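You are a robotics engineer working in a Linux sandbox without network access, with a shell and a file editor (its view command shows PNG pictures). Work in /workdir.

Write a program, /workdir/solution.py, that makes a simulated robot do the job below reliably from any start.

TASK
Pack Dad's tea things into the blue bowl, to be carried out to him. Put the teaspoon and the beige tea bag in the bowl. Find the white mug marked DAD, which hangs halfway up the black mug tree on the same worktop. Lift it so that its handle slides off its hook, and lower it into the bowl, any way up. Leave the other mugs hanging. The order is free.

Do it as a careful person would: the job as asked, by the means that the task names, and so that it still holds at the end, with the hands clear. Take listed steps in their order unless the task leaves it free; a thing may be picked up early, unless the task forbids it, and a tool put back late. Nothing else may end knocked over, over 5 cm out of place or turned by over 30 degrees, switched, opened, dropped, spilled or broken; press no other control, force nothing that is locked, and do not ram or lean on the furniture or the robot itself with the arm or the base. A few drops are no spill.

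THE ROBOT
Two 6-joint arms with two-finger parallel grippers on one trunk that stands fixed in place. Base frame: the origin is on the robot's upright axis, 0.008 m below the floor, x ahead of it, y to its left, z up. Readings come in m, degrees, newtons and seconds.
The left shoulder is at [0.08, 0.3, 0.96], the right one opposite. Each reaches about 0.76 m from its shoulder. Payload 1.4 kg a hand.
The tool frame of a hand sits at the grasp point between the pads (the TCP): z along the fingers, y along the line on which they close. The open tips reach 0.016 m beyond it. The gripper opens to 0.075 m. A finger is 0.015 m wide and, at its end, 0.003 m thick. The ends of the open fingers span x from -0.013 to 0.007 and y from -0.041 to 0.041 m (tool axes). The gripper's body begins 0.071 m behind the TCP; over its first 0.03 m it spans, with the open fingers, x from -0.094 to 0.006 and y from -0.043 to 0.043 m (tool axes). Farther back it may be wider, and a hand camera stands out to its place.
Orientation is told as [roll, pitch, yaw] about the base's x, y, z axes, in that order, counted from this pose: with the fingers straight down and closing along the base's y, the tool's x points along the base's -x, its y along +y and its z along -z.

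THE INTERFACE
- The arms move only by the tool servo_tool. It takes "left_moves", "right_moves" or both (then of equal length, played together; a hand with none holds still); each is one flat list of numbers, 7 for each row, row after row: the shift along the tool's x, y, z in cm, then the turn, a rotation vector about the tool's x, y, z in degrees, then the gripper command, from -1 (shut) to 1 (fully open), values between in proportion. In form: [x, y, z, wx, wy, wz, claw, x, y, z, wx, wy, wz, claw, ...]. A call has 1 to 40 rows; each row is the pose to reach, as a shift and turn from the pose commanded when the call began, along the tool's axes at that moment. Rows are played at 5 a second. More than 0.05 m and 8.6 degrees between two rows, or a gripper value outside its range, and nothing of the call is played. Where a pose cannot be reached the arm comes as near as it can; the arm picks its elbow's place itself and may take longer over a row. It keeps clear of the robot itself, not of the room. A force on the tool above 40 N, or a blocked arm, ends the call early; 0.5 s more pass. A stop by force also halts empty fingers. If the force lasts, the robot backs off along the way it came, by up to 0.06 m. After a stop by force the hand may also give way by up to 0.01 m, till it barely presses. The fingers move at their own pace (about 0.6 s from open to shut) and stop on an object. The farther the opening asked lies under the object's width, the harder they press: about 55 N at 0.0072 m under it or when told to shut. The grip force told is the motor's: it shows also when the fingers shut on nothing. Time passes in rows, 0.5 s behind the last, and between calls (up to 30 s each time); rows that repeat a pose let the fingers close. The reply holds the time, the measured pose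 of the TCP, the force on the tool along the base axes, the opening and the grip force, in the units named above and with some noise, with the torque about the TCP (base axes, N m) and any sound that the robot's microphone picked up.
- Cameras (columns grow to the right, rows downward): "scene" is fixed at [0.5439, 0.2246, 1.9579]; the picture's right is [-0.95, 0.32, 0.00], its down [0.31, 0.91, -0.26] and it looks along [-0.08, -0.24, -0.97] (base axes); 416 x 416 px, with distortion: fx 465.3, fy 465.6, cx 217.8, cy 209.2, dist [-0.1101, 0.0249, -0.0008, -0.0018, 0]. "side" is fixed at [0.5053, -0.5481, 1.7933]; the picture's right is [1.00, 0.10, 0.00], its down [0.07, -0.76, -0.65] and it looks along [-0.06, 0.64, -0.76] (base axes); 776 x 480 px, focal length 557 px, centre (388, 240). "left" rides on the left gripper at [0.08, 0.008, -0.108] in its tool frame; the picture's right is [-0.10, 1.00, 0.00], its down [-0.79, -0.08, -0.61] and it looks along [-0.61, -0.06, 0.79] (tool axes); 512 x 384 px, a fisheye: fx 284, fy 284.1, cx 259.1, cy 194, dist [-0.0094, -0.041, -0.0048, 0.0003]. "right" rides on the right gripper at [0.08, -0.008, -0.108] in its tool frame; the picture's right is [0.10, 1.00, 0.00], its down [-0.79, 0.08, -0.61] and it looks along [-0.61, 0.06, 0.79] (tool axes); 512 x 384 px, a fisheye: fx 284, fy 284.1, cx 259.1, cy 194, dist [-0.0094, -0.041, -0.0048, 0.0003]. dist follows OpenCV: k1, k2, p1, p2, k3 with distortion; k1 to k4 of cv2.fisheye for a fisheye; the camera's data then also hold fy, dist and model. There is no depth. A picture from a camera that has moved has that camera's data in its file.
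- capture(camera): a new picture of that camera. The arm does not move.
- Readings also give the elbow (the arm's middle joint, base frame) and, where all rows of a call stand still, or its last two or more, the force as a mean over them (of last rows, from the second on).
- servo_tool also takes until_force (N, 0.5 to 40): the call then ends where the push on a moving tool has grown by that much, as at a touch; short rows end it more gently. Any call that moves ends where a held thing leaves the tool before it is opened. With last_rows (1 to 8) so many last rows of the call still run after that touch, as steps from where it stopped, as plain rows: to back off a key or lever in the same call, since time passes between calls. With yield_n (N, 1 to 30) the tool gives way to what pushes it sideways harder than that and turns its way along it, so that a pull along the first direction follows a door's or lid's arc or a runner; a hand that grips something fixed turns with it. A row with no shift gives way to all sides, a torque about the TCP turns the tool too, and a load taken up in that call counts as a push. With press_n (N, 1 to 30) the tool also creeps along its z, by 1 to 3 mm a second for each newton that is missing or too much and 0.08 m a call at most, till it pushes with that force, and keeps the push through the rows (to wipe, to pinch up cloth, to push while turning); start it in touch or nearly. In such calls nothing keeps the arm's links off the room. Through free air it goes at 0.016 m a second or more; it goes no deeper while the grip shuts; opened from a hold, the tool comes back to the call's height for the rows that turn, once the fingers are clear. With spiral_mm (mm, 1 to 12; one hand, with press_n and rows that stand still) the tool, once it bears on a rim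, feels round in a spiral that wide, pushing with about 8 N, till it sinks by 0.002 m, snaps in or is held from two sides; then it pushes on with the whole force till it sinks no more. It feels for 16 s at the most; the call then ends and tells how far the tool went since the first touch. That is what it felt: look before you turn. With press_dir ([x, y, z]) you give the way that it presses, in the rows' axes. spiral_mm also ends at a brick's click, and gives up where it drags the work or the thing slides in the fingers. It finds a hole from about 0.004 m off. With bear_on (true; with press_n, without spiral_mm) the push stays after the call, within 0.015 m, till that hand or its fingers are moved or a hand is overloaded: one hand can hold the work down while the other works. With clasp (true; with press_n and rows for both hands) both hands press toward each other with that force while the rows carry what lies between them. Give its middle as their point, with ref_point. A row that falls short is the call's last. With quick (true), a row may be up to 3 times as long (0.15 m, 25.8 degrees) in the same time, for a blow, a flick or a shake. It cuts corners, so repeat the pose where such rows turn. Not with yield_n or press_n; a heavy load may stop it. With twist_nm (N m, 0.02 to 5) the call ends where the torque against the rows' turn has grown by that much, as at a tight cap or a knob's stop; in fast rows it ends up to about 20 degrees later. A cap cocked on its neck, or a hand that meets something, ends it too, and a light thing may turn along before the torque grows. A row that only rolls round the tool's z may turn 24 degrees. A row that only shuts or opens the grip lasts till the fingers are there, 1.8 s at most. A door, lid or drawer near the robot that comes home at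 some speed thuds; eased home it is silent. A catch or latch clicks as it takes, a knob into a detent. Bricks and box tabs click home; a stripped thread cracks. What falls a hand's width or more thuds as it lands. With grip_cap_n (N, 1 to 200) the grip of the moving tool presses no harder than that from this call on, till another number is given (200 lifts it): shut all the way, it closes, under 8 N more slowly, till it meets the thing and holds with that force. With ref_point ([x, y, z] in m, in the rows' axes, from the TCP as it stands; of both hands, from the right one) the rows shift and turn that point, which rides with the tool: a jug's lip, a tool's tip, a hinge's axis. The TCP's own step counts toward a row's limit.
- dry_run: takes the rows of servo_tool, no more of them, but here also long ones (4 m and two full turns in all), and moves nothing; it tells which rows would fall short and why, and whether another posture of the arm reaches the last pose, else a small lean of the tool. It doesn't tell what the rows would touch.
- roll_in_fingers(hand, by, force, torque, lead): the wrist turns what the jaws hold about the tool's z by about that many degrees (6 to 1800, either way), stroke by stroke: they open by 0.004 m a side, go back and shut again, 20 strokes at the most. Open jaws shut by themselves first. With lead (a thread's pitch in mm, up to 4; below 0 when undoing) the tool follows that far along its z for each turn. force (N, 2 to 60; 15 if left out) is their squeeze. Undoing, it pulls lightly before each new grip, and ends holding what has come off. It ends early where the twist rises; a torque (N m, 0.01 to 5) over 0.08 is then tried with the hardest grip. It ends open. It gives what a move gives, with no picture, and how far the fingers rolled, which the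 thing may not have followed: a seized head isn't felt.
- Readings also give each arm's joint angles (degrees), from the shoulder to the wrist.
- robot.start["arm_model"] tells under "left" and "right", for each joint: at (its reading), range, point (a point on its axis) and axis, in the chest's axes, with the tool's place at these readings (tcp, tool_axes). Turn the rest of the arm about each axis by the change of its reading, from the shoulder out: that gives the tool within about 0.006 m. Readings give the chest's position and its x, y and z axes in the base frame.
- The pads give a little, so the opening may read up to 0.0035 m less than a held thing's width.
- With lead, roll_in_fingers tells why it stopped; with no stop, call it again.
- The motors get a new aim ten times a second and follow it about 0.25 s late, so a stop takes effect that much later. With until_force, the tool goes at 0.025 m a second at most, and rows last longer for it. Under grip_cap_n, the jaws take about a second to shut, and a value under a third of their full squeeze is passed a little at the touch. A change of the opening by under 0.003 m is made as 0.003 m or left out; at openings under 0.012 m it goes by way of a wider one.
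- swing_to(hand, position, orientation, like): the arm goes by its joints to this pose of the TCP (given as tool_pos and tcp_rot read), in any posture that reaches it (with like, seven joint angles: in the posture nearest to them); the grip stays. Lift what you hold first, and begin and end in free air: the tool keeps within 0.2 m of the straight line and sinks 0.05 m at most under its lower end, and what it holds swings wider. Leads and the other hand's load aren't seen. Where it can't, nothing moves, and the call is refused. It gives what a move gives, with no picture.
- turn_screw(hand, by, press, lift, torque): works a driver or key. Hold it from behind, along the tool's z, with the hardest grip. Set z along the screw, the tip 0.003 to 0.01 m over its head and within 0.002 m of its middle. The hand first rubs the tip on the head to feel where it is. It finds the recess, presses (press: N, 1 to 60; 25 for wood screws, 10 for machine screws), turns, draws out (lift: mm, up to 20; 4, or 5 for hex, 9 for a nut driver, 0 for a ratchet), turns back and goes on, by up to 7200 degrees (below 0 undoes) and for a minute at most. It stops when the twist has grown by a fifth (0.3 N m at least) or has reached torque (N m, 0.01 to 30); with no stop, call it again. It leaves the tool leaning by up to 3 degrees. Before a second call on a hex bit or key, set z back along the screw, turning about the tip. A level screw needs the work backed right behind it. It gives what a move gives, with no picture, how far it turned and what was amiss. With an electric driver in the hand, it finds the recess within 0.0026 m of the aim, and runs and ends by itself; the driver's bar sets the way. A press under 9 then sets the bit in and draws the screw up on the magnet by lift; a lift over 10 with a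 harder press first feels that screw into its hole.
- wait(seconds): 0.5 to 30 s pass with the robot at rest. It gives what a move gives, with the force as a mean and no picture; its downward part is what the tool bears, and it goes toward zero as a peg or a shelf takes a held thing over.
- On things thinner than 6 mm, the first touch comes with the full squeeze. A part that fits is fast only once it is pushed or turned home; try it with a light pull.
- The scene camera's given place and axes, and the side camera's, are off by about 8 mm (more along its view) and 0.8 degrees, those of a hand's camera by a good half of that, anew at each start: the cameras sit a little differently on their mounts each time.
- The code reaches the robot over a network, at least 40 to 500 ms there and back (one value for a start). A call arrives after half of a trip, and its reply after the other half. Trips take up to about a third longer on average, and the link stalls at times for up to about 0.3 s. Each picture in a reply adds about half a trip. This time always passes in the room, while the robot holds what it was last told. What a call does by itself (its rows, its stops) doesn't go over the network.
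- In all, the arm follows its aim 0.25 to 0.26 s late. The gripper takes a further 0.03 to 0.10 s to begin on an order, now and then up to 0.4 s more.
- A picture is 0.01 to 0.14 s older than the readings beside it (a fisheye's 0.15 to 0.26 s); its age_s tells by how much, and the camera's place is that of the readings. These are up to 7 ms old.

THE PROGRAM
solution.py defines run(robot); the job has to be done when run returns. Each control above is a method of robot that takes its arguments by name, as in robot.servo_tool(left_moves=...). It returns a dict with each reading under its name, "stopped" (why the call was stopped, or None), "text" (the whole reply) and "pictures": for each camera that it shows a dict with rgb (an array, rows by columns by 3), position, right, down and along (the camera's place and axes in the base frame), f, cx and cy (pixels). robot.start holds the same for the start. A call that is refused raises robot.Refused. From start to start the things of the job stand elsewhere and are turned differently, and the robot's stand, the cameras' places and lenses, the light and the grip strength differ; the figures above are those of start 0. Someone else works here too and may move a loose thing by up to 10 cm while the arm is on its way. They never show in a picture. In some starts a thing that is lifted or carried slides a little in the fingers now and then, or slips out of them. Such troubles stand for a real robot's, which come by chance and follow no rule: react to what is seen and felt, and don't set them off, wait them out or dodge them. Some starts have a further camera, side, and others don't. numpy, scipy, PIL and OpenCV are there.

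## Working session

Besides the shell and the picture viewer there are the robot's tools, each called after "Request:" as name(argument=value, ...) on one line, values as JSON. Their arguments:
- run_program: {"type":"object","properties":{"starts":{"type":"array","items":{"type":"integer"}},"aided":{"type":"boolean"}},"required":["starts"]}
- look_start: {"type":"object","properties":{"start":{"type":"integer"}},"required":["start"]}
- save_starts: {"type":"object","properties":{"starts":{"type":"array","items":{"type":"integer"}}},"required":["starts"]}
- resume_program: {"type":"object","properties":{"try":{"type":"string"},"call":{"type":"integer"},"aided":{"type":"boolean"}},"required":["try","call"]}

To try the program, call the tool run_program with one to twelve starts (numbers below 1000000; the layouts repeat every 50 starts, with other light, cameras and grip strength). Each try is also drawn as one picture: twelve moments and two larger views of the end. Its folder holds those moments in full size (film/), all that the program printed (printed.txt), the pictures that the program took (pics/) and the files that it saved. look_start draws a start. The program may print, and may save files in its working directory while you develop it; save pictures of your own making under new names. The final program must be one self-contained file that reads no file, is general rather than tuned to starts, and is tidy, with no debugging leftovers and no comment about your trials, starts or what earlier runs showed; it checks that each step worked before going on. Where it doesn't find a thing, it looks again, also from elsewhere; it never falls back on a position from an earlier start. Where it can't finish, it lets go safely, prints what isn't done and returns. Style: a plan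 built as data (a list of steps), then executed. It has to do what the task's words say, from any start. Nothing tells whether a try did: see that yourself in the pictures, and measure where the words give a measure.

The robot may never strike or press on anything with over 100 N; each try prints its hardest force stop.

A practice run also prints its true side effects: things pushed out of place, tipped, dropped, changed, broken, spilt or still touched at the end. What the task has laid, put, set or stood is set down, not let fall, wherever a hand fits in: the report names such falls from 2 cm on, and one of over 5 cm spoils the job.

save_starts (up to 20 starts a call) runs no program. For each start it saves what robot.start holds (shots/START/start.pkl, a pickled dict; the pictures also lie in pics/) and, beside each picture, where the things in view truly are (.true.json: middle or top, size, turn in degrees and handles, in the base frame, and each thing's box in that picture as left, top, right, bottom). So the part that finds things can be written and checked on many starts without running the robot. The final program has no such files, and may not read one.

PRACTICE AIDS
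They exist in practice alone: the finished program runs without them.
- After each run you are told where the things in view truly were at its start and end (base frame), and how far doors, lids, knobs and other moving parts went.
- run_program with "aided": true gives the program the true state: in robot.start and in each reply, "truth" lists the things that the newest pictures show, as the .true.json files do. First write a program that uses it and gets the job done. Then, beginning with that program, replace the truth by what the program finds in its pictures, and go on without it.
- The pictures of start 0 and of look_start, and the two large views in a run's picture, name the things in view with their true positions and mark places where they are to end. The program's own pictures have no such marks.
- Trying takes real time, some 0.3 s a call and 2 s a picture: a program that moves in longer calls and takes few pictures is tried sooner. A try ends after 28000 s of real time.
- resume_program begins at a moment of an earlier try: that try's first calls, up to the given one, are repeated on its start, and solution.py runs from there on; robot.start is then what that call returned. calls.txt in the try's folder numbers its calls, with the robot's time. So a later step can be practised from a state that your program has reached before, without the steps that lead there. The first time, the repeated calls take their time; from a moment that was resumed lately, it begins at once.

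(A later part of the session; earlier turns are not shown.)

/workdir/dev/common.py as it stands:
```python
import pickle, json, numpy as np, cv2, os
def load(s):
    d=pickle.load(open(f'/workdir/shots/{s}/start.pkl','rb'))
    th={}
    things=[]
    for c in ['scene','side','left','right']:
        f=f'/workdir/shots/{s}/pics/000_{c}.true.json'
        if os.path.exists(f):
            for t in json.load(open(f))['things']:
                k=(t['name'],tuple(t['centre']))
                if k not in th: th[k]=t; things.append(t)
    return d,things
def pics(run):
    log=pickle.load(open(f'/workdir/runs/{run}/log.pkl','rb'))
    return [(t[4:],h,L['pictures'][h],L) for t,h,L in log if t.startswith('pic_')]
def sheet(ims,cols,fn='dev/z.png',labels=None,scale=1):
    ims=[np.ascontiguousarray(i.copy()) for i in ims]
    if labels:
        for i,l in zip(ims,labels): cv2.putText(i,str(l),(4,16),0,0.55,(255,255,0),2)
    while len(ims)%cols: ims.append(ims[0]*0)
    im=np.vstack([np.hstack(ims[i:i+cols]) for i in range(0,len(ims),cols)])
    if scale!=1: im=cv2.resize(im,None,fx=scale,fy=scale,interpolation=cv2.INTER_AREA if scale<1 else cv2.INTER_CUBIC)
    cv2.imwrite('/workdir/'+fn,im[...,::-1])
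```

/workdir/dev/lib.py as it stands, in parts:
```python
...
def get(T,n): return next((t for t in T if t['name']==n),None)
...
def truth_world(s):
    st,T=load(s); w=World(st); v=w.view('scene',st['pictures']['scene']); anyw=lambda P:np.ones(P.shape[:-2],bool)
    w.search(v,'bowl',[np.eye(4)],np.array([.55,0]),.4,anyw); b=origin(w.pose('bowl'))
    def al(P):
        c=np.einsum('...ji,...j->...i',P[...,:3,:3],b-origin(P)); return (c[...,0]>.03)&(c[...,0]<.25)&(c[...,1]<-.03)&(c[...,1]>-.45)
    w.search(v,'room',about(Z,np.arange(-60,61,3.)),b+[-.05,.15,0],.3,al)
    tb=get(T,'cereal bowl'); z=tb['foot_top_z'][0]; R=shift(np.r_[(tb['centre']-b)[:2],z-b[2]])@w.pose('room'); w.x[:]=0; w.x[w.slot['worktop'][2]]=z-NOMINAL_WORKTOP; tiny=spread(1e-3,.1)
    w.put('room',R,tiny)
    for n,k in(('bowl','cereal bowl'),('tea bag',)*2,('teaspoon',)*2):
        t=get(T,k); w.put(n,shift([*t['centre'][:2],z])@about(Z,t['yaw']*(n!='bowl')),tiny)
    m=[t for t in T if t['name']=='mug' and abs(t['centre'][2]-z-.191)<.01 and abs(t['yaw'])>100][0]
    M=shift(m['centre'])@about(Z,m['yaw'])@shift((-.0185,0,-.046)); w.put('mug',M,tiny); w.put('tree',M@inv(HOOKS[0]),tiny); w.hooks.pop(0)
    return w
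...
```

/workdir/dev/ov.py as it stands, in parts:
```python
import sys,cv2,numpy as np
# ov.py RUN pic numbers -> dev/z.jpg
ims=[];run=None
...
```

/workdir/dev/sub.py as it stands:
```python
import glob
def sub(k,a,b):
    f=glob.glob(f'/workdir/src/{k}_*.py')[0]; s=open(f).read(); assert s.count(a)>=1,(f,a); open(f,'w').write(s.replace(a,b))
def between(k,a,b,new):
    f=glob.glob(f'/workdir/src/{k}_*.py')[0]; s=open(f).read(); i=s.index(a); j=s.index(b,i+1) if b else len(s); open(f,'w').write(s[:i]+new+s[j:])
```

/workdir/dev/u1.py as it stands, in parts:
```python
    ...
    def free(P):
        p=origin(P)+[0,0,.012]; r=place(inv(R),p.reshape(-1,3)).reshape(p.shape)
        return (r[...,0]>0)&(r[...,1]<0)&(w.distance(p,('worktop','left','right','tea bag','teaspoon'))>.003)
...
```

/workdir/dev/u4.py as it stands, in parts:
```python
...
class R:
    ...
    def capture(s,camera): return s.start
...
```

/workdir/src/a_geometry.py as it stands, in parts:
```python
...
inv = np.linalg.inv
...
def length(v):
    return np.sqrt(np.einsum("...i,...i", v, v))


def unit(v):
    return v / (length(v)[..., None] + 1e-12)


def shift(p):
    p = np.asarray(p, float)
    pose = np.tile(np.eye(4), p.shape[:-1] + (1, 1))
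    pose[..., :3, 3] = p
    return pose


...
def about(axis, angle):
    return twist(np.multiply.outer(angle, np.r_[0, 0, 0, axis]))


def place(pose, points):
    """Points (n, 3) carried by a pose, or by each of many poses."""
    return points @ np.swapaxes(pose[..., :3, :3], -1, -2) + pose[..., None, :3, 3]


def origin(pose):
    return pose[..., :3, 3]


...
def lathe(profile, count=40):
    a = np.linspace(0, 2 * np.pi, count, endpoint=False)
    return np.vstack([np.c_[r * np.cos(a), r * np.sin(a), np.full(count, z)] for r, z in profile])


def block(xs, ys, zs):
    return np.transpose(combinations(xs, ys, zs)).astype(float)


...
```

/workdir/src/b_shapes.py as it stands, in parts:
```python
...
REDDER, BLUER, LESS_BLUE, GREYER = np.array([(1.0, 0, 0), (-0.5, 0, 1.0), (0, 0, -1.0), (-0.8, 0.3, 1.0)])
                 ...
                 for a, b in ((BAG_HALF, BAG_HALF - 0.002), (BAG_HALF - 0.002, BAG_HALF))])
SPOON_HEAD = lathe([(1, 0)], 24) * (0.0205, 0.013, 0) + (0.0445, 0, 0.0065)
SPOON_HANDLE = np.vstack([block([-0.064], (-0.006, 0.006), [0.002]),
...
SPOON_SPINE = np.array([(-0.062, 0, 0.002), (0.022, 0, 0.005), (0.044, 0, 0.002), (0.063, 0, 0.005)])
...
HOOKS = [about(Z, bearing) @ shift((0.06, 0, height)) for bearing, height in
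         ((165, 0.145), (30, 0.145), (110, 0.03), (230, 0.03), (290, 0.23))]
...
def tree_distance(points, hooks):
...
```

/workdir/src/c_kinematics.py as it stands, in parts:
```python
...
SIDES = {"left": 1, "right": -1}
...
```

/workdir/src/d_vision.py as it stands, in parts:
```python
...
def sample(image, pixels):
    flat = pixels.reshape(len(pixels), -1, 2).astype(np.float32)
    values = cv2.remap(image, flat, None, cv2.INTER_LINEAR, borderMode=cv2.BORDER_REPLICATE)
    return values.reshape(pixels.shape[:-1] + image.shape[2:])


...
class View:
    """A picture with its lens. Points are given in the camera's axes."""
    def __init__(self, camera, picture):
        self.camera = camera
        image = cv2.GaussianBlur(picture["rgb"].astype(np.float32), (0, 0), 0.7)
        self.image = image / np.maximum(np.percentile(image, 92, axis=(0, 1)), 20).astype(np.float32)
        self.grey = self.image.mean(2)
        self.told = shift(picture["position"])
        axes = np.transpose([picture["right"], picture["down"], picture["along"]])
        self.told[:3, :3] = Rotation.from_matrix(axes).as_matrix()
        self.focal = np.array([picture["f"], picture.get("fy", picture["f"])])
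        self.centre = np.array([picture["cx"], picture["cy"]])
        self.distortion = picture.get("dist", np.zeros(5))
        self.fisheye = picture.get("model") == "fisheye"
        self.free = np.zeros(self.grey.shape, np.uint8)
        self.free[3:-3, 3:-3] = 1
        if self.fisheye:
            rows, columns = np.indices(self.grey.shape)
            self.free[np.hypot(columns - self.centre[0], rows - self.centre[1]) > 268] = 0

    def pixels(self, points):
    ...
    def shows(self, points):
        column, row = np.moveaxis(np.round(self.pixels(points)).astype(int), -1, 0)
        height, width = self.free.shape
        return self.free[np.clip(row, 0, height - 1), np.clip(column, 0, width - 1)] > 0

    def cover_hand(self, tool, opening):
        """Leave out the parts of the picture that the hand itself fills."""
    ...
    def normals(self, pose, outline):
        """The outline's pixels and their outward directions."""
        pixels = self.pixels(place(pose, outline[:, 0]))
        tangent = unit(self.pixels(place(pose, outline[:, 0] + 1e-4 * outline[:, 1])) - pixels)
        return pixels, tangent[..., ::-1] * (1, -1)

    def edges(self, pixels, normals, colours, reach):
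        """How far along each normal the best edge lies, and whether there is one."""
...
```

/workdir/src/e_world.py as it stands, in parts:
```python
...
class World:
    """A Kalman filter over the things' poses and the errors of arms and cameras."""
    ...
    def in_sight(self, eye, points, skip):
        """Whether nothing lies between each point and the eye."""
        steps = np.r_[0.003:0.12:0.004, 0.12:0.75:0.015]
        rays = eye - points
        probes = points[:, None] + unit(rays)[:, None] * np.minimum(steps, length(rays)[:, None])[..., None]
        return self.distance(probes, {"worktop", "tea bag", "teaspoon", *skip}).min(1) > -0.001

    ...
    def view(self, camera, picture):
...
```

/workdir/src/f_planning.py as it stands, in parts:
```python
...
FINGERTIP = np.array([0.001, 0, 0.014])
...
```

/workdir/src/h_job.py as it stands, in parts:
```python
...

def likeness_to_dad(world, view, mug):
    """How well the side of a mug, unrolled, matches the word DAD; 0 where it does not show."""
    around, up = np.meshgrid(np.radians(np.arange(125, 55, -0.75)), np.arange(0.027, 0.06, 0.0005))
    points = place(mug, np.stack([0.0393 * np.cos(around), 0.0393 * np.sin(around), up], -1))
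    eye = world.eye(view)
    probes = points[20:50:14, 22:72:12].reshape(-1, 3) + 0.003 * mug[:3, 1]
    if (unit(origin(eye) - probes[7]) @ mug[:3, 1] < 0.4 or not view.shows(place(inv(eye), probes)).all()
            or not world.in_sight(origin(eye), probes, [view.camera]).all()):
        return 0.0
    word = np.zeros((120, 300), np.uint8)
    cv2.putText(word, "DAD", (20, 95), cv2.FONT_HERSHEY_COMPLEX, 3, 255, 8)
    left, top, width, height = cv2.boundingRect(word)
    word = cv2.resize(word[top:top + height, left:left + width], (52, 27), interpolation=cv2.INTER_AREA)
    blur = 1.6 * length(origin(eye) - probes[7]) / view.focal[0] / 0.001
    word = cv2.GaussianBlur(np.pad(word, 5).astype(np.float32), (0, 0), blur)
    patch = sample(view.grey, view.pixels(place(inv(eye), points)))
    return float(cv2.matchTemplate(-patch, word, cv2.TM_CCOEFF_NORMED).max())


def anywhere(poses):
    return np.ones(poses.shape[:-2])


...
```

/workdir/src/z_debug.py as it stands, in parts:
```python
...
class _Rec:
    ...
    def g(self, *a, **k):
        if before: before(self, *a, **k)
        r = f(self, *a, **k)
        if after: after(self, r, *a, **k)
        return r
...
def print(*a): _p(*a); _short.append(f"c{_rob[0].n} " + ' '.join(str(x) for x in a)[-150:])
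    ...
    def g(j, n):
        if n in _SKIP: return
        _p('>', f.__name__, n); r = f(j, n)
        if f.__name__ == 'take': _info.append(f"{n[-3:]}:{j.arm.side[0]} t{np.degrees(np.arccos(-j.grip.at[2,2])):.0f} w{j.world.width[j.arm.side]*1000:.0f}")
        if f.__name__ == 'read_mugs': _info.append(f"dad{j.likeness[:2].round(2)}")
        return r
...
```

View /workdir/runs/013_start0/film.png

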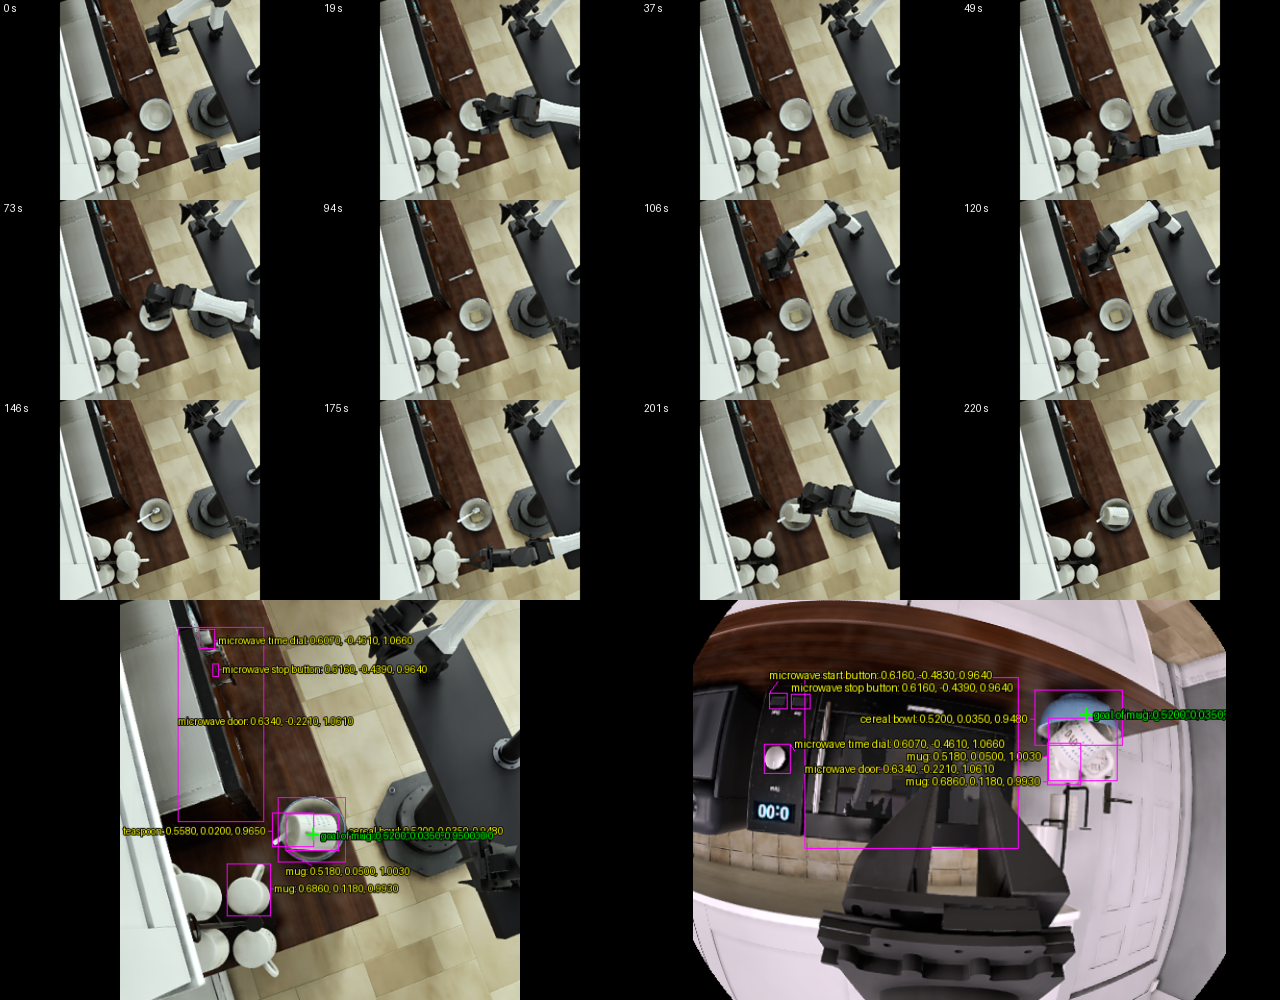

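```bash
cd /workdir && sed -n '/ c4[5-9] /,/ c64 /p' runs/013_start1/detail.txt | cut -c1-170; ls runs/013_start0 runs/013_start0/film; python3 -c "
import pickle
for s in (0,2,3):
  st,log=pickle.load(open(f'runs/013_start{s}/log.pkl','rb'))
  print([t for t in log[-1][2]['truth'] if t['name'] in ('teaspoon','mug','cereal bowl')])"
```

```text
     c45 l n1 at [0.524 0.078 0.03 ] miss [0 0 0] 0.0 b [-0.1 -0.  -0.3] F [ 2 -1  0] w 0.0632 g 0
     c46 l n10 at [0.501 0.071 0.096] miss [-1  1 -1] 0.2 b [-0.1 -0.  -0.3] F [ 0  1 -2] w 0.0632 g 0
> confirm tea bag
     c47 l n17 at [0.264 0.246 0.203] miss [ 2 -1 -1] 0.9 b [-0.1  0.1 -0.3] F [ 0 -2 -1] w 0.0632 g 0
  pic16 c48 scene bowl+0.93/1.0 tree+0.87/0.6 room+1.00/0.8 spoon+0.90/1.0 |  bowl[1,10,0]  bag[1,9,6] poon[3,10,2] dad [0.7  0.51]
> locate teaspoon
  pic17 c49 scene bowl+0.97/1.0 tree+0.87/0.6 room+1.00/0.8 spoon+0.90/1.0 |  bowl[1,10,0]  bag[1,9,6] poon[3,10,2] dad [0.7  0.51]
> reach teaspoon
     c50 r n27 at [ 0.452 -0.123  0.11 ] miss [ 0  1 -1] 0.3 b [0. 0. 0.] F [-5 -3 -2] w 0.0323 g 0
  pic18 c51 right bowl+0.91/0.4 room+1.00/0.3 spoon+0.87/1.0 |  bowl[1,10,0]  bag[2,10,6] poon[3,10,2] dad [0.7  0.51]
     c52 r n6 at [ 0.489 -0.097  0.072] miss [ 0  0 -2] 0.4 b [0. 0. 0.] F [-2 -2  0] w 0.0323 g 0
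  pic19 c53 right bowl.0.95/0.2 room.0.97/0.2 spoon+0.94/1.0 |  bowl[1,10,0]  bag[2,10,6] poon[3,10,2] dad [0.7  0.51]
     c54 r n9 at [ 0.494 -0.1    0.031] miss [1 0 1] 0.2 b [0. 0. 0.] F [-1  0  0] w 0.0323 g 0
  pic20 c55 right spoon+0.89/1.0 |  bowl[1,10,0]  bag[2,10,6] poon[3,10,2] dad [0.7  0.51]
     c56 r n2 at [ 0.495 -0.099  0.03 ] miss [ 1 -1 -2] 0.1 b [ 0.1 -0.4  0.2] F [-1  0  1] w 0.0323 g 0
     c57 r n2 at [ 0.496 -0.099  0.03 ] miss [ 0 -1 -5] 0.3 b [ 0.1 -0.4  0.2] F [0 1 2] w 0.0323 g 0
     c58 r n2 at [ 0.495 -0.099  0.023] miss [ 0 -1 -1] 0.2 b [ 0.1 -0.4  0.2] F [4 2 3] w 0.0323 g 0
     c59 r n2 at [ 0.495 -0.1    0.02 ] miss [ 0  0 -1] 0.1 b [ 0.1 -0.4  0.2] F [3 2 1] w 0.0323 g 0
     c60 r n2 at [ 0.495 -0.1    0.019] miss [ 0  0 -2] 0.2 b [ 0.1 -0.4  0.2] F [4 1 2] w 0.0323 g 0
     c61 r n2 at [ 0.495 -0.1    0.018] miss [ 0  0 -5] 0.3 b [ 0.1 -0.4  0.2] F [2 1 3] w 0.0325 g 0
> take teaspoon
     c62 r n1 at [ 0.496 -0.099  0.017] miss [0 0 0] 0.0 b [ 0.1 -0.4  0.2] F [2 1 2] w 0.0 g 47
Trying to put the teaspoon in the bowl: the teaspoon is not in the fingers
     c63 r n1 at [ 0.496 -0.099  0.017] miss [0 0 0] 0.0 b [ 0.1 -0.4  0.2] F [-1  1  0] w 0.0221 g 0
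     c64 r n9 at [ 0.488 -0.099  0.075] miss [-1  2  2] 0.1 b [ 0.1 -0.4  0.2] F [-5 -3 -2] w 0.0221 g 0
runs/013_start0:
calls.txt
detail.txt
film
film.png
log.pkl
ov0.jpg
ov1.jpg
ov2.jpg
pics
printed.txt
solution.py
states.pkl

runs/013_start0/film:
00_0s.png
01_19s.png
02_37s.png
03_49s.png
04_73s.png
05_94s.png
06_106s.png
07_120s.png
08_146s.png
09_175s.png
10_201s.png
11_220s.png
[{'name': 'teaspoon', 'centre': [0.558, 0.02, 0.965], 'size': [0.128, 0.022, 0.007], 'yaw': -157.0, 'tilt': 31, 'foot_top_z': [0.93, 1.0]}, {'name': 'cereal bowl', 'centre': [0.52, 0.035, 0.948], 'size': [0.15, 0.146, 0.061], 'yaw': -3.0, 'tilt': 0, 'foot_top_z': [0.917, 0.979]}, {'name': 'mug', 'centre': [0.518, 0.05, 1.003], 'size': [0.117, 0.078, 0.092], 'yaw': 140.0, 'tilt': 120, 'foot_top_z': [0.923, 1.083], 'handles': [[0.492, 0.069, 1.044]]}, {'name': 'mug', 'centre': [0.686, 0.118, 0.993], 'size': [0.117, 0.078, 0.092], 'yaw': -130.0, 'tilt': 180, 'foot_top_z': [0.947, 1.039], 'handles': [[0.652, 0.079, 0.987]]}]
[{'name': 'teaspoon', 'centre': [0.576, -0.136, 0.954], 'size': [0.128, 0.022, 0.007], 'yaw': -174.0, 'tilt': 28, 'foot_top_z': [0.921, 0.987]}, {'name': 'cereal bowl', 'centre': [0.547, -0.117, 0.939], 'size': [0.15, 0.146, 0.061], 'yaw': 86.0, 'tilt': 0, 'foot_top_z': [0.909, 0.97]}, {'name': 'mug', 'centre': [0.528, -0.118, 0.982], 'size': [0.117, 0.078, 0.092], 'yaw': -95.0, 'tilt': 153, 'foot_top_z': [0.91, 1.053], 'handles': [[0.525, -0.169, 0.991]]}]
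[{'name': 'teaspoon', 'centre': [0.575, 0.019, 0.95], 'size': [0.128, 0.022, 0.007], 'yaw': -35.0, 'tilt': 26, 'foot_top_z': [0.918, 0.982]}, {'name': 'cereal bowl', 'centre': [0.583, -0.009, 0.936], 'size': [0.15, 0.146, 0.061], 'yaw': -112.0, 'tilt': 0, 'foot_top_z': [0.906, 0.967]}, {'name': 'mug', 'centre': [0.748, 0.122, 1.097], 'size': [0.117, 0.078, 0.092], 'yaw': 159.0, 'tilt': 180, 'foot_top_z': [1.051, 1.143], 'handles': [[0.7, 0.141, 1.09]]}]
```

```bash
cd /workdir && cat > solution.py <<'E'
import cv2, numpy as np
def run(robot):
    a = robot.capture(camera="right")
    print([t for t in a['truth'] if t['name']=='teaspoon'], robot.start['right_tcp_rot'])
    robot.servo_tool(right_moves=[0,0,-1,0,0,0,-1, 0,0,-2,0,0,0,-1, 0,0,-3,0,0,0,-1,0,0,-4,0,0,0,-1,0,0,-4,0,0,0,-1])
    b = robot.capture(camera="right")
    print([t for t in b['truth'] if t['name']=='teaspoon'])
    cv2.imwrite('two.png', cv2.resize(np.hstack([x['pictures']['right']['rgb'][60:300,130:390] for x in (a,b)]),None,fx=2.5,fy=2.5,interpolation=cv2.INTER_CUBIC)[...,::-1])
E
cd dev; cat > u5.py <<'E'
from lib import *
rows=[]
for run in sorted(glob.glob('/workdir/runs/01[3-9]*')):
    if not os.path.exists(run+'/states.pkl'): continue
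    st,log=pickle.load(open(run+'/log.pkl','rb')); S=pickle.load(open(run+'/states.pkl','rb'))
    for n,s in S.items():
        k,kw,L=log[n-1]; c=kw['camera']; v=View(c,L['pictures'][c]); eye=s['eye']
        if s['bearer'].get('mug','tree')!='tree': continue
        for h in (0,1):
          for sg in (1,-1):
            mug=s['poses']['tree']@HOOKS[h]@about(Z,90-90*sg)
            around, up = np.meshgrid(np.radians(np.arange(140, 40, -0.75)), np.arange(0.025, 0.062, 0.0005))
            P = place(mug, np.stack([0.0393 * np.cos(around), 0.0393 * np.sin(around), up], -1)); m=P[36,66]
            f=unit(origin(eye)-m)@mug[:3,1]; d=length(origin(eye)-m)
            if f>.4 and v.shows(place(inv(eye),m)).all() and tree_distance(place(inv(s['poses']['tree']),np.linspace(m,origin(eye),100)[2:]),HOOKS).min()>0:
                im=(np.clip(sample(v.image,v.pixels(place(inv(eye),P))),0,1.1)*230).astype('uint8'); im=cv2.resize(im,None,fx=1.5,fy=1.5)
                cv2.putText(im,f'{run[-1]} {c[0:2]} h{h} {sg} {f:.1f} {d:.2f}',(2,12),0,.45,(255,0,0),1); rows.append(im)
print(len(rows)); sheet(rows[:48],8,'dev/z.jpg')
E
python3 u5.py
```

```text
68
```

Request:
resume_program(try="013_start1", call=62, aided=true)

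```text
start 1: the program ran to its end; ended at 133 s after 3 calls; force stops 0; side effects: none; picture: runs/014_start1/film.png
truly, at the start (base frame, m): teaspoon middle [0.499, -0.119, 0.919], turned 111.0 degrees; cereal bowl middle [0.531, 0.07, 0.947], turned 76.0 degrees; tea bag middle [0.6, 0.222, 0.919], turned 119.0 degrees; mug middle [0.668, 0.215, 1.107], turned 169.0 degrees; microwave stop button middle [0.676, -0.413, 0.963], slid to -0.0 (shut 0.0, open 0.002); microwave start button middle [0.68, -0.456, 0.963], slid to -0.0 (shut 0.0, open 0.002); microwave door middle [0.675, -0.194, 1.06], turned to 0.0 degrees (shut 0.0, open 100.0); microwave time dial middle [0.669, -0.435, 1.064], turned to 0.0 degrees (shut 0.0, open 330.0); mug middle [0.713, 0.274, 0.992], turned 114.0 degrees; mug middle [0.7, 0.135, 0.992], turned -126.0 degrees
truly, at the end (base frame, m): teaspoon middle [0.503, -0.118, 0.919], turned 114.0 degrees; cereal bowl middle [0.531, 0.07, 0.947], turned 75.0 degrees; tea bag middle [0.529, 0.07, 0.928], turned -167.0 degrees; mug middle [0.668, 0.215, 1.107], turned 169.0 degrees; microwave door middle [0.675, -0.194, 1.06], turned to 0.0 degrees (shut 0.0, open 100.0); mug middle [0.7, 0.135, 0.992], turned -126.0 degrees; microwave stop button middle [0.676, -0.413, 0.963], slid to -0.0 (shut 0.0, open 0.002); microwave turntable middle [0.851, -0.189, 0.964], turned to 0.0 degrees (shut 0.0, open 90.0); microwave time dial middle [0.669, -0.435, 1.064], turned to 0.0 degrees (shut 0.0, open 330.0); microwave start button middle [0.68, -0.456, 0.963], slid to -0.0 (shut 0.0, open 0.002); mug tree middle [0.746, 0.2, 1.123], turned -86.0 degrees; mug middle [0.713, 0.274, 0.992], turned 114.0 degrees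; mug middle [0.78, 0.127, 1.192], turned -66.0 degrees
truly, parts that move: microwave stop button slides from 0 (shut) to 2 (open) mm: -0 at the start, -0 to -0 on the way, -0 at the end; microwave start button slides from 0 (shut) to 2 (open) mm: -0 at the start, -0 to -0 on the way, -0 at the end; microwave door turns from 0 (shut) to 100 (open) degrees: 0 at the start, 0 to 0 on the way, 0 at the end; microwave time dial turns from 0 (shut) to 330 (open) degrees: 0 at the start, 0 to 0 on the way, 0 at the end; pan cupboard door turns from 0 (shut) to 108 (open) degrees: 0 at the start, 0 to 0 on the way, 0 at the end; microwave turntable turns from 0 (shut) to 90 (open) degrees: 0 at the start, 0 to 0 on the way, 0 at the end
[{'name': 'teaspoon', 'centre': [0.503, -0.118, 0.919], 'size': [0.128, 0.022, 0.007], 'yaw': 114.0, 'tilt': 0, 'foot_top_z': [0.916, 0.923]}] [11.9, -10.3, -70.8]
[{'name': 'teaspoon', 'centre': [0.503, -0.118, 0.919], 'size': [0.128, 0.022, 0.007], 'yaw': 114.0, 'tilt': 0, 'foot_top_z': [0.916, 0.923]}]
```

View /workdir/dev/z.jpg

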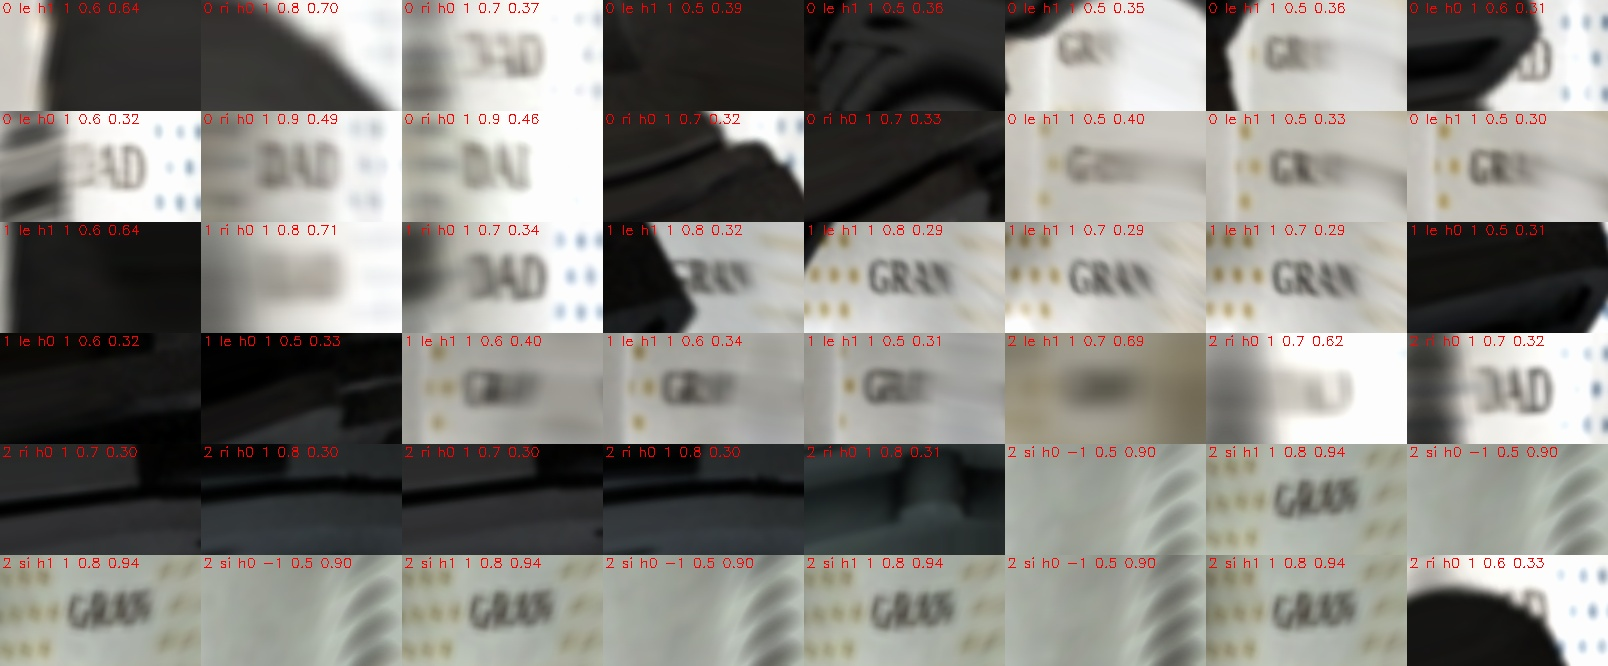

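View /workdir/runs/014_start1/two.png

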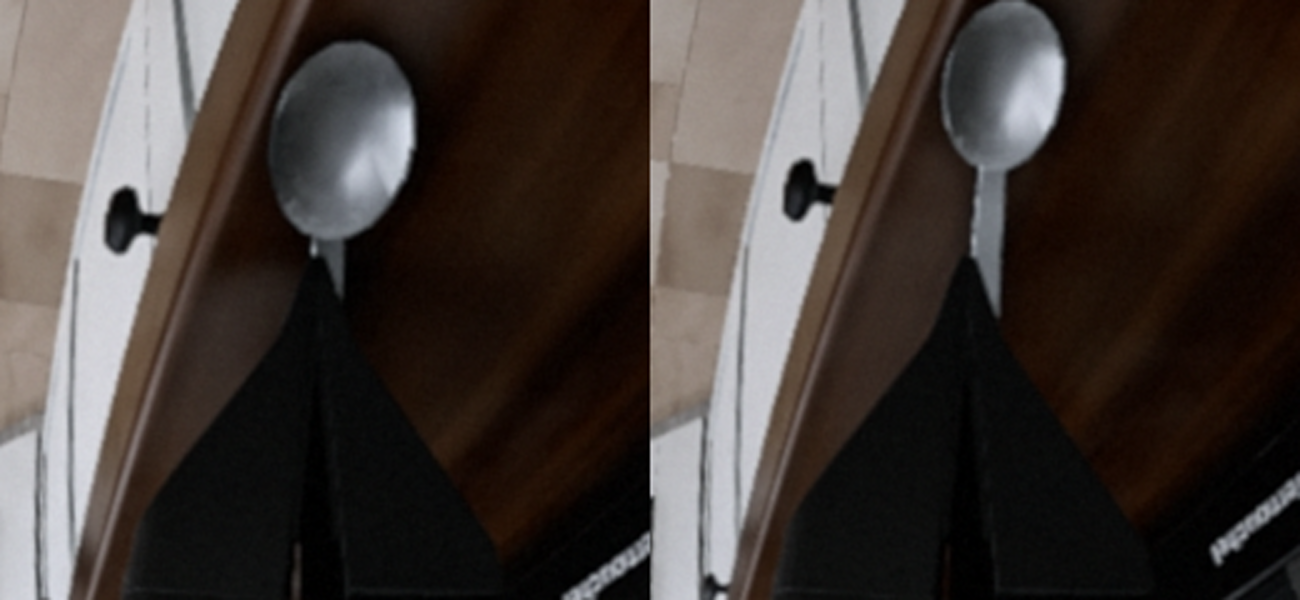

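```bash
cd /workdir/dev; cat > u6.py <<'E'
from lib import *
# the grips on the spoon, in the spoon's frame
for run in sys.argv[1:]:
    run='/workdir/runs/'+run
    st,log=pickle.load(open(run+'/log.pkl','rb')); S=pickle.load(open(run+'/states.pkl','rb'))
    for n,(k,kw,L) in enumerate(log,1):
        h='left' if 'left_moves' in kw else 'right'
        if k=='servo_tool' and kw.get('grip_cap_n') not in (None,6,200) and kw[h+'_moves'][-1]==-1:
            m=max(i for i in S if i<n); s=S[m]; T=inv(s['poses']['teaspoon'])@s['poses'][h]
            tip=place(T,FINGERTIP)[0]
            print(run[-10:],n,'x %.0f y %.0f'%tuple(tip[:2]*1000),'lean %.0f'%np.degrees(np.arcsin(T[2,1])),'skew %.0f'%np.degrees(np.arcsin(T[0,1])),'tilt(cam down) %.0f'%np.degrees(np.arcsin(-T[2,0])),'w',L[h+'_width'],L[h+'_gripper_force'])
E
python3 u6.py 013_start{0,1,2,3}
```

```text
013_start0 56 x 11 y 0 lean 0 skew -0 tilt(cam down) 20 w 0.0058 28.3
013_start1 62 x 13 y 1 lean 12 skew 0 tilt(cam down) 10 w 0.0 46.6
013_start1 81 x 14 y -0 lean 6 skew 20 tilt(cam down) 31 w 0.0008 0.0
013_start1 99 x 9 y -1 lean 6 skew -20 tilt(cam down) -34 w 0.0 0.7
013_start1 118 x 10 y -2 lean 12 skew 0 tilt(cam down) 35 w 0.0003 0.0
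013_start1 133 x 12 y 0 lean 12 skew 20 tilt(cam down) 16 w 0.0002 0.2
013_start1 152 x 10 y -1 lean 12 skew -20 tilt(cam down) -5 w 0.0 45.9
013_start2 65 x 9 y 2 lean 12 skew -0 tilt(cam down) 6 w 0.0 0.0
013_start2 85 x 11 y -1 lean 6 skew 20 tilt(cam down) 21 w 0.0 0.1
013_start2 103 x 12 y 0 lean 12 skew 0 tilt(cam down) 15 w 0.0 40.7
013_start2 122 x 10 y -2 lean 5 skew 20 tilt(cam down) 31 w 0.0055 31.9
013_start3 57 x -13 y -3 lean -0 skew 0 tilt(cam down) 30 w 0.0068 44.7
```

```bash
cd /workdir/dev; cat > u7.py <<'E'
from lib import *
from scipy.optimize import least_squares
V=[]
for run in sorted(glob.glob('/workdir/runs/013*')):
    st,log=pickle.load(open(run+'/log.pkl','rb')); S=pickle.load(open(run+'/states.pkl','rb'))
    for n,s in S.items():
        k,kw,L=log[n-1]; c=kw['camera']
        if c in SIDES and s['bearer'].get('teaspoon')=='worktop':
            P=inv(s['eye'])@s['poses']['teaspoon']
            if length(origin(P))<.3:
                v=View(c,L['pictures'][c]); v.cover_hand(inv(s['mount'][c]),s['width'][c])
                if v.shows(place(P,SPOON_SPINE)).all(): V.append((v,P))
print(len(V))
p0=np.array([.0445,.0205,.013,.0065,-.064,.006,.002,.0035,.005])
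a=np.radians(np.arange(-150,151,10)); t=np.linspace(.03,.88,14)
def outl(p):
    h=np.c_[p[0]+p[1]*np.cos(a),p[2]*np.sin(a),p[3]+0*a]; th=np.c_[-p[1]*np.sin(a),p[2]*np.cos(a),0*a]
    A=np.array([p[4],p[5],p[6]]);B=np.array([.03,p[7],p[8]]); l=A+t[:,None]*(B-A)
    e=np.array([(p[4],y,p[6]) for y in(-.002,0,.002)])
    pts=np.vstack([h,l,l*(1,-1,1),e]); tg=np.vstack([unit(th),np.tile(-X,(14,1)),np.tile(X,(14,1)),np.tile(-Y,(3,1))])
    return np.stack([pts,-tg,np.broadcast_to(GREYER,pts.shape)],1)
x=np.r_[p0,np.zeros(4*len(V))]
def pose(x,i): m=x[9+4*i:13+4*i]; return V[i][1]@shift(m[:3])@about(Z,m[3]*1000)
for it,reach in enumerate((8,6,4,3)):
    obs=[]
    for i,(v,_) in enumerate(V):
        o=outl(x[:9]); px,nm=v.normals(pose(x,i),o); g,f=v.edges(px,nm,o[:,2],reach); f&=v.shows(place(pose(x,i),o[:,0])); obs.append((px+g[:,None]*nm,nm,f))
    def res(x):
        o=outl(x[:9])[:,0]
        return np.concatenate([(((V[i][0].pixels(place(pose(x,i),o))-q)*nm).sum(1))[f] for i,(q,nm,f) in enumerate(obs)]+[x[9:]/np.tile([.003,.003,.0007,.003],len(V)),[(x[3]-.0065)*1e5,(x[0]+x[1]+x[4])*1e5]])
    r=least_squares(res,x,loss='soft_l1',f_scale=.5,x_scale=1e-3,max_nfev=15); x=r.x; print(x[:9]*1000,np.median(np.abs(r.fun)),x[11::4].mean())
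E
python3 u7.py
```

```text
27
[ 43.814   20.9962  12.9847   6.5014 -64.8186   5.6772   1.6821   3.197    2.734 ] 0.2419096705146574 1.1669771320169088e-05
[ 43.9752  20.8898  13.027    6.5001 -64.8651   5.6764   1.6847   3.2508   1.1838] 0.2144715444835058 1.9554859117795015e-05
[ 44.1858  20.901   13.0275   6.5001 -65.0868   5.6884   1.2738   3.2632   0.861 ] 0.21565847114727016 2.822002757679002e-05
[ 44.1973  20.895   13.0253   6.5001 -65.0923   5.6989   1.2735   3.2616   0.6961] 0.21862821070855898 2.8170227200006506e-05
```

```bash
cd /workdir/dev; cat > e3.py <<'E'
from sub import *
between('b','SPOON_HEAD =','# A mug','''SPOON_HEAD = lathe([(1, 0)], 24) * (0.0209, 0.013, 0) + (0.0442, 0, 0.0065)
SPOON_HANDLE = np.vstack([block([-0.065], (-0.0057, 0.0057), [0.001]), block([0.03], (-0.0033, 0.0033), [0.001])])
SPOON_SPINE = np.array([(-0.062, 0, 0), (0.044, 0, 0), (0.063, 0, 0.004)])

''')
between('h','def likeness_to_dad','def anywhere','''def strokes(image):
    """What is left of a picture without its broad shading."""
    return image - cv2.GaussianBlur(image, (0, 0), 5, sigmaY=0.1)


def likeness_to_dad(world, view, mug):
    """How well the side of a mug, unrolled, matches the word DAD; 0 where it cannot be read."""
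    around, up = np.meshgrid(np.radians(np.arange(122, 58, -0.75)), np.arange(0.03, 0.057, 0.0005))
    points = place(mug, np.stack([0.0393 * np.cos(around), 0.0393 * np.sin(around), up], -1))
    eye = world.eye(view)
    probes = points[13:42:14, 18:67:12].reshape(-1, 3) + 0.003 * mug[:3, 1]
    ray = origin(eye) - probes.mean(0)
    pixel = length(ray) / view.focal[0]
    if (pixel > 0.0015 or unit(ray) @ mug[:3, 1] < 0.5 or not view.shows(place(inv(eye), probes)).all()
            or not world.in_sight(origin(eye), probes, [view.camera]).all()):
        return 0.0
    word = np.zeros((120, 300), np.uint8)
    cv2.putText(word, "DAD", (20, 95), cv2.FONT_HERSHEY_COMPLEX, 3, 255, 4)
    left, top, width, height = cv2.boundingRect(word)
    patch = strokes(sample(view.image.mean(2), view.pixels(place(inv(eye), points))))
    best = 0.0
    for span in range(46, 60, 2):
        letters = cv2.resize(word[top:top + height, left:left + width], (span, 27), interpolation=cv2.INTER_AREA)
        letters = strokes(cv2.GaussianBlur(np.pad(letters, 5).astype(np.float32), (0, 0), pixel / 0.0007))
        best = max(best, cv2.matchTemplate(-patch, letters, cv2.TM_CCOEFF_NORMED).max())
    return best


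''')
sub('d','''        self.grey = self.image.mean(2)
''','')
sub('d','np.zeros(self.grey.shape, np.uint8)','np.zeros(image.shape[:2], np.uint8)')
sub('d','np.indices(self.grey.shape)','np.indices(self.free.shape)')
E
python3 e3.py; cat > u5.py <<'E'
from lib import *
def restore(st,s):
    w=World(st)
    w.eye=lambda v,x=None:s['eye']; w.pose=lambda n,x=None:s['poses'][n]; w.anchor={n:0 for n in s['bearer']}; w.bearer=s['bearer']; return w
if __name__=='__main__':
  for run in sorted(sum((glob.glob(f'/workdir/runs/{a}*') for a in sys.argv[1:]),[])):
    st,log=pickle.load(open(run+'/log.pkl','rb')); S=pickle.load(open(run+'/states.pkl','rb')); out=[[] for _ in HOOKS]
    for n,s in S.items():
        k,kw,L=log[n-1]; c=kw['camera']; v=View(c,L['pictures'][c])
        if s['bearer'].get('mug','tree')!='tree' or c not in SIDES: continue
        w=restore(st,s); v.cover_hand(inv(s['mount'][c]),s['width'][c])
        for h in range(5):
            l=likeness_to_dad(w,v,s['poses']['tree']@HOOKS[h])
            if l: out[h].append(round(float(l),2))
    print(run[-10:],out)
E
python3 u5.py 013
```

```text
013_start0 [[0.54], [0.36, 0.31, 0.37], [0.38, 0.33, 0.34, 0.36, 0.33, 0.41, 0.4], [], []]
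013_start1 [[0.65], [0.33, 0.34, 0.34, 0.32, 0.31, 0.38], [0.38, 0.28, 0.35, 0.38, 0.39, 0.36, 0.4], [], []]
013_start2 [[0.73], [], [0.34, 0.33, 0.36, 0.34, 0.42, 0.33, 0.33, 0.36], [], []]
013_start3 [[0.57, 0.63], [], [0.37, 0.39, 0.35, 0.33, 0.35], [], []]
```

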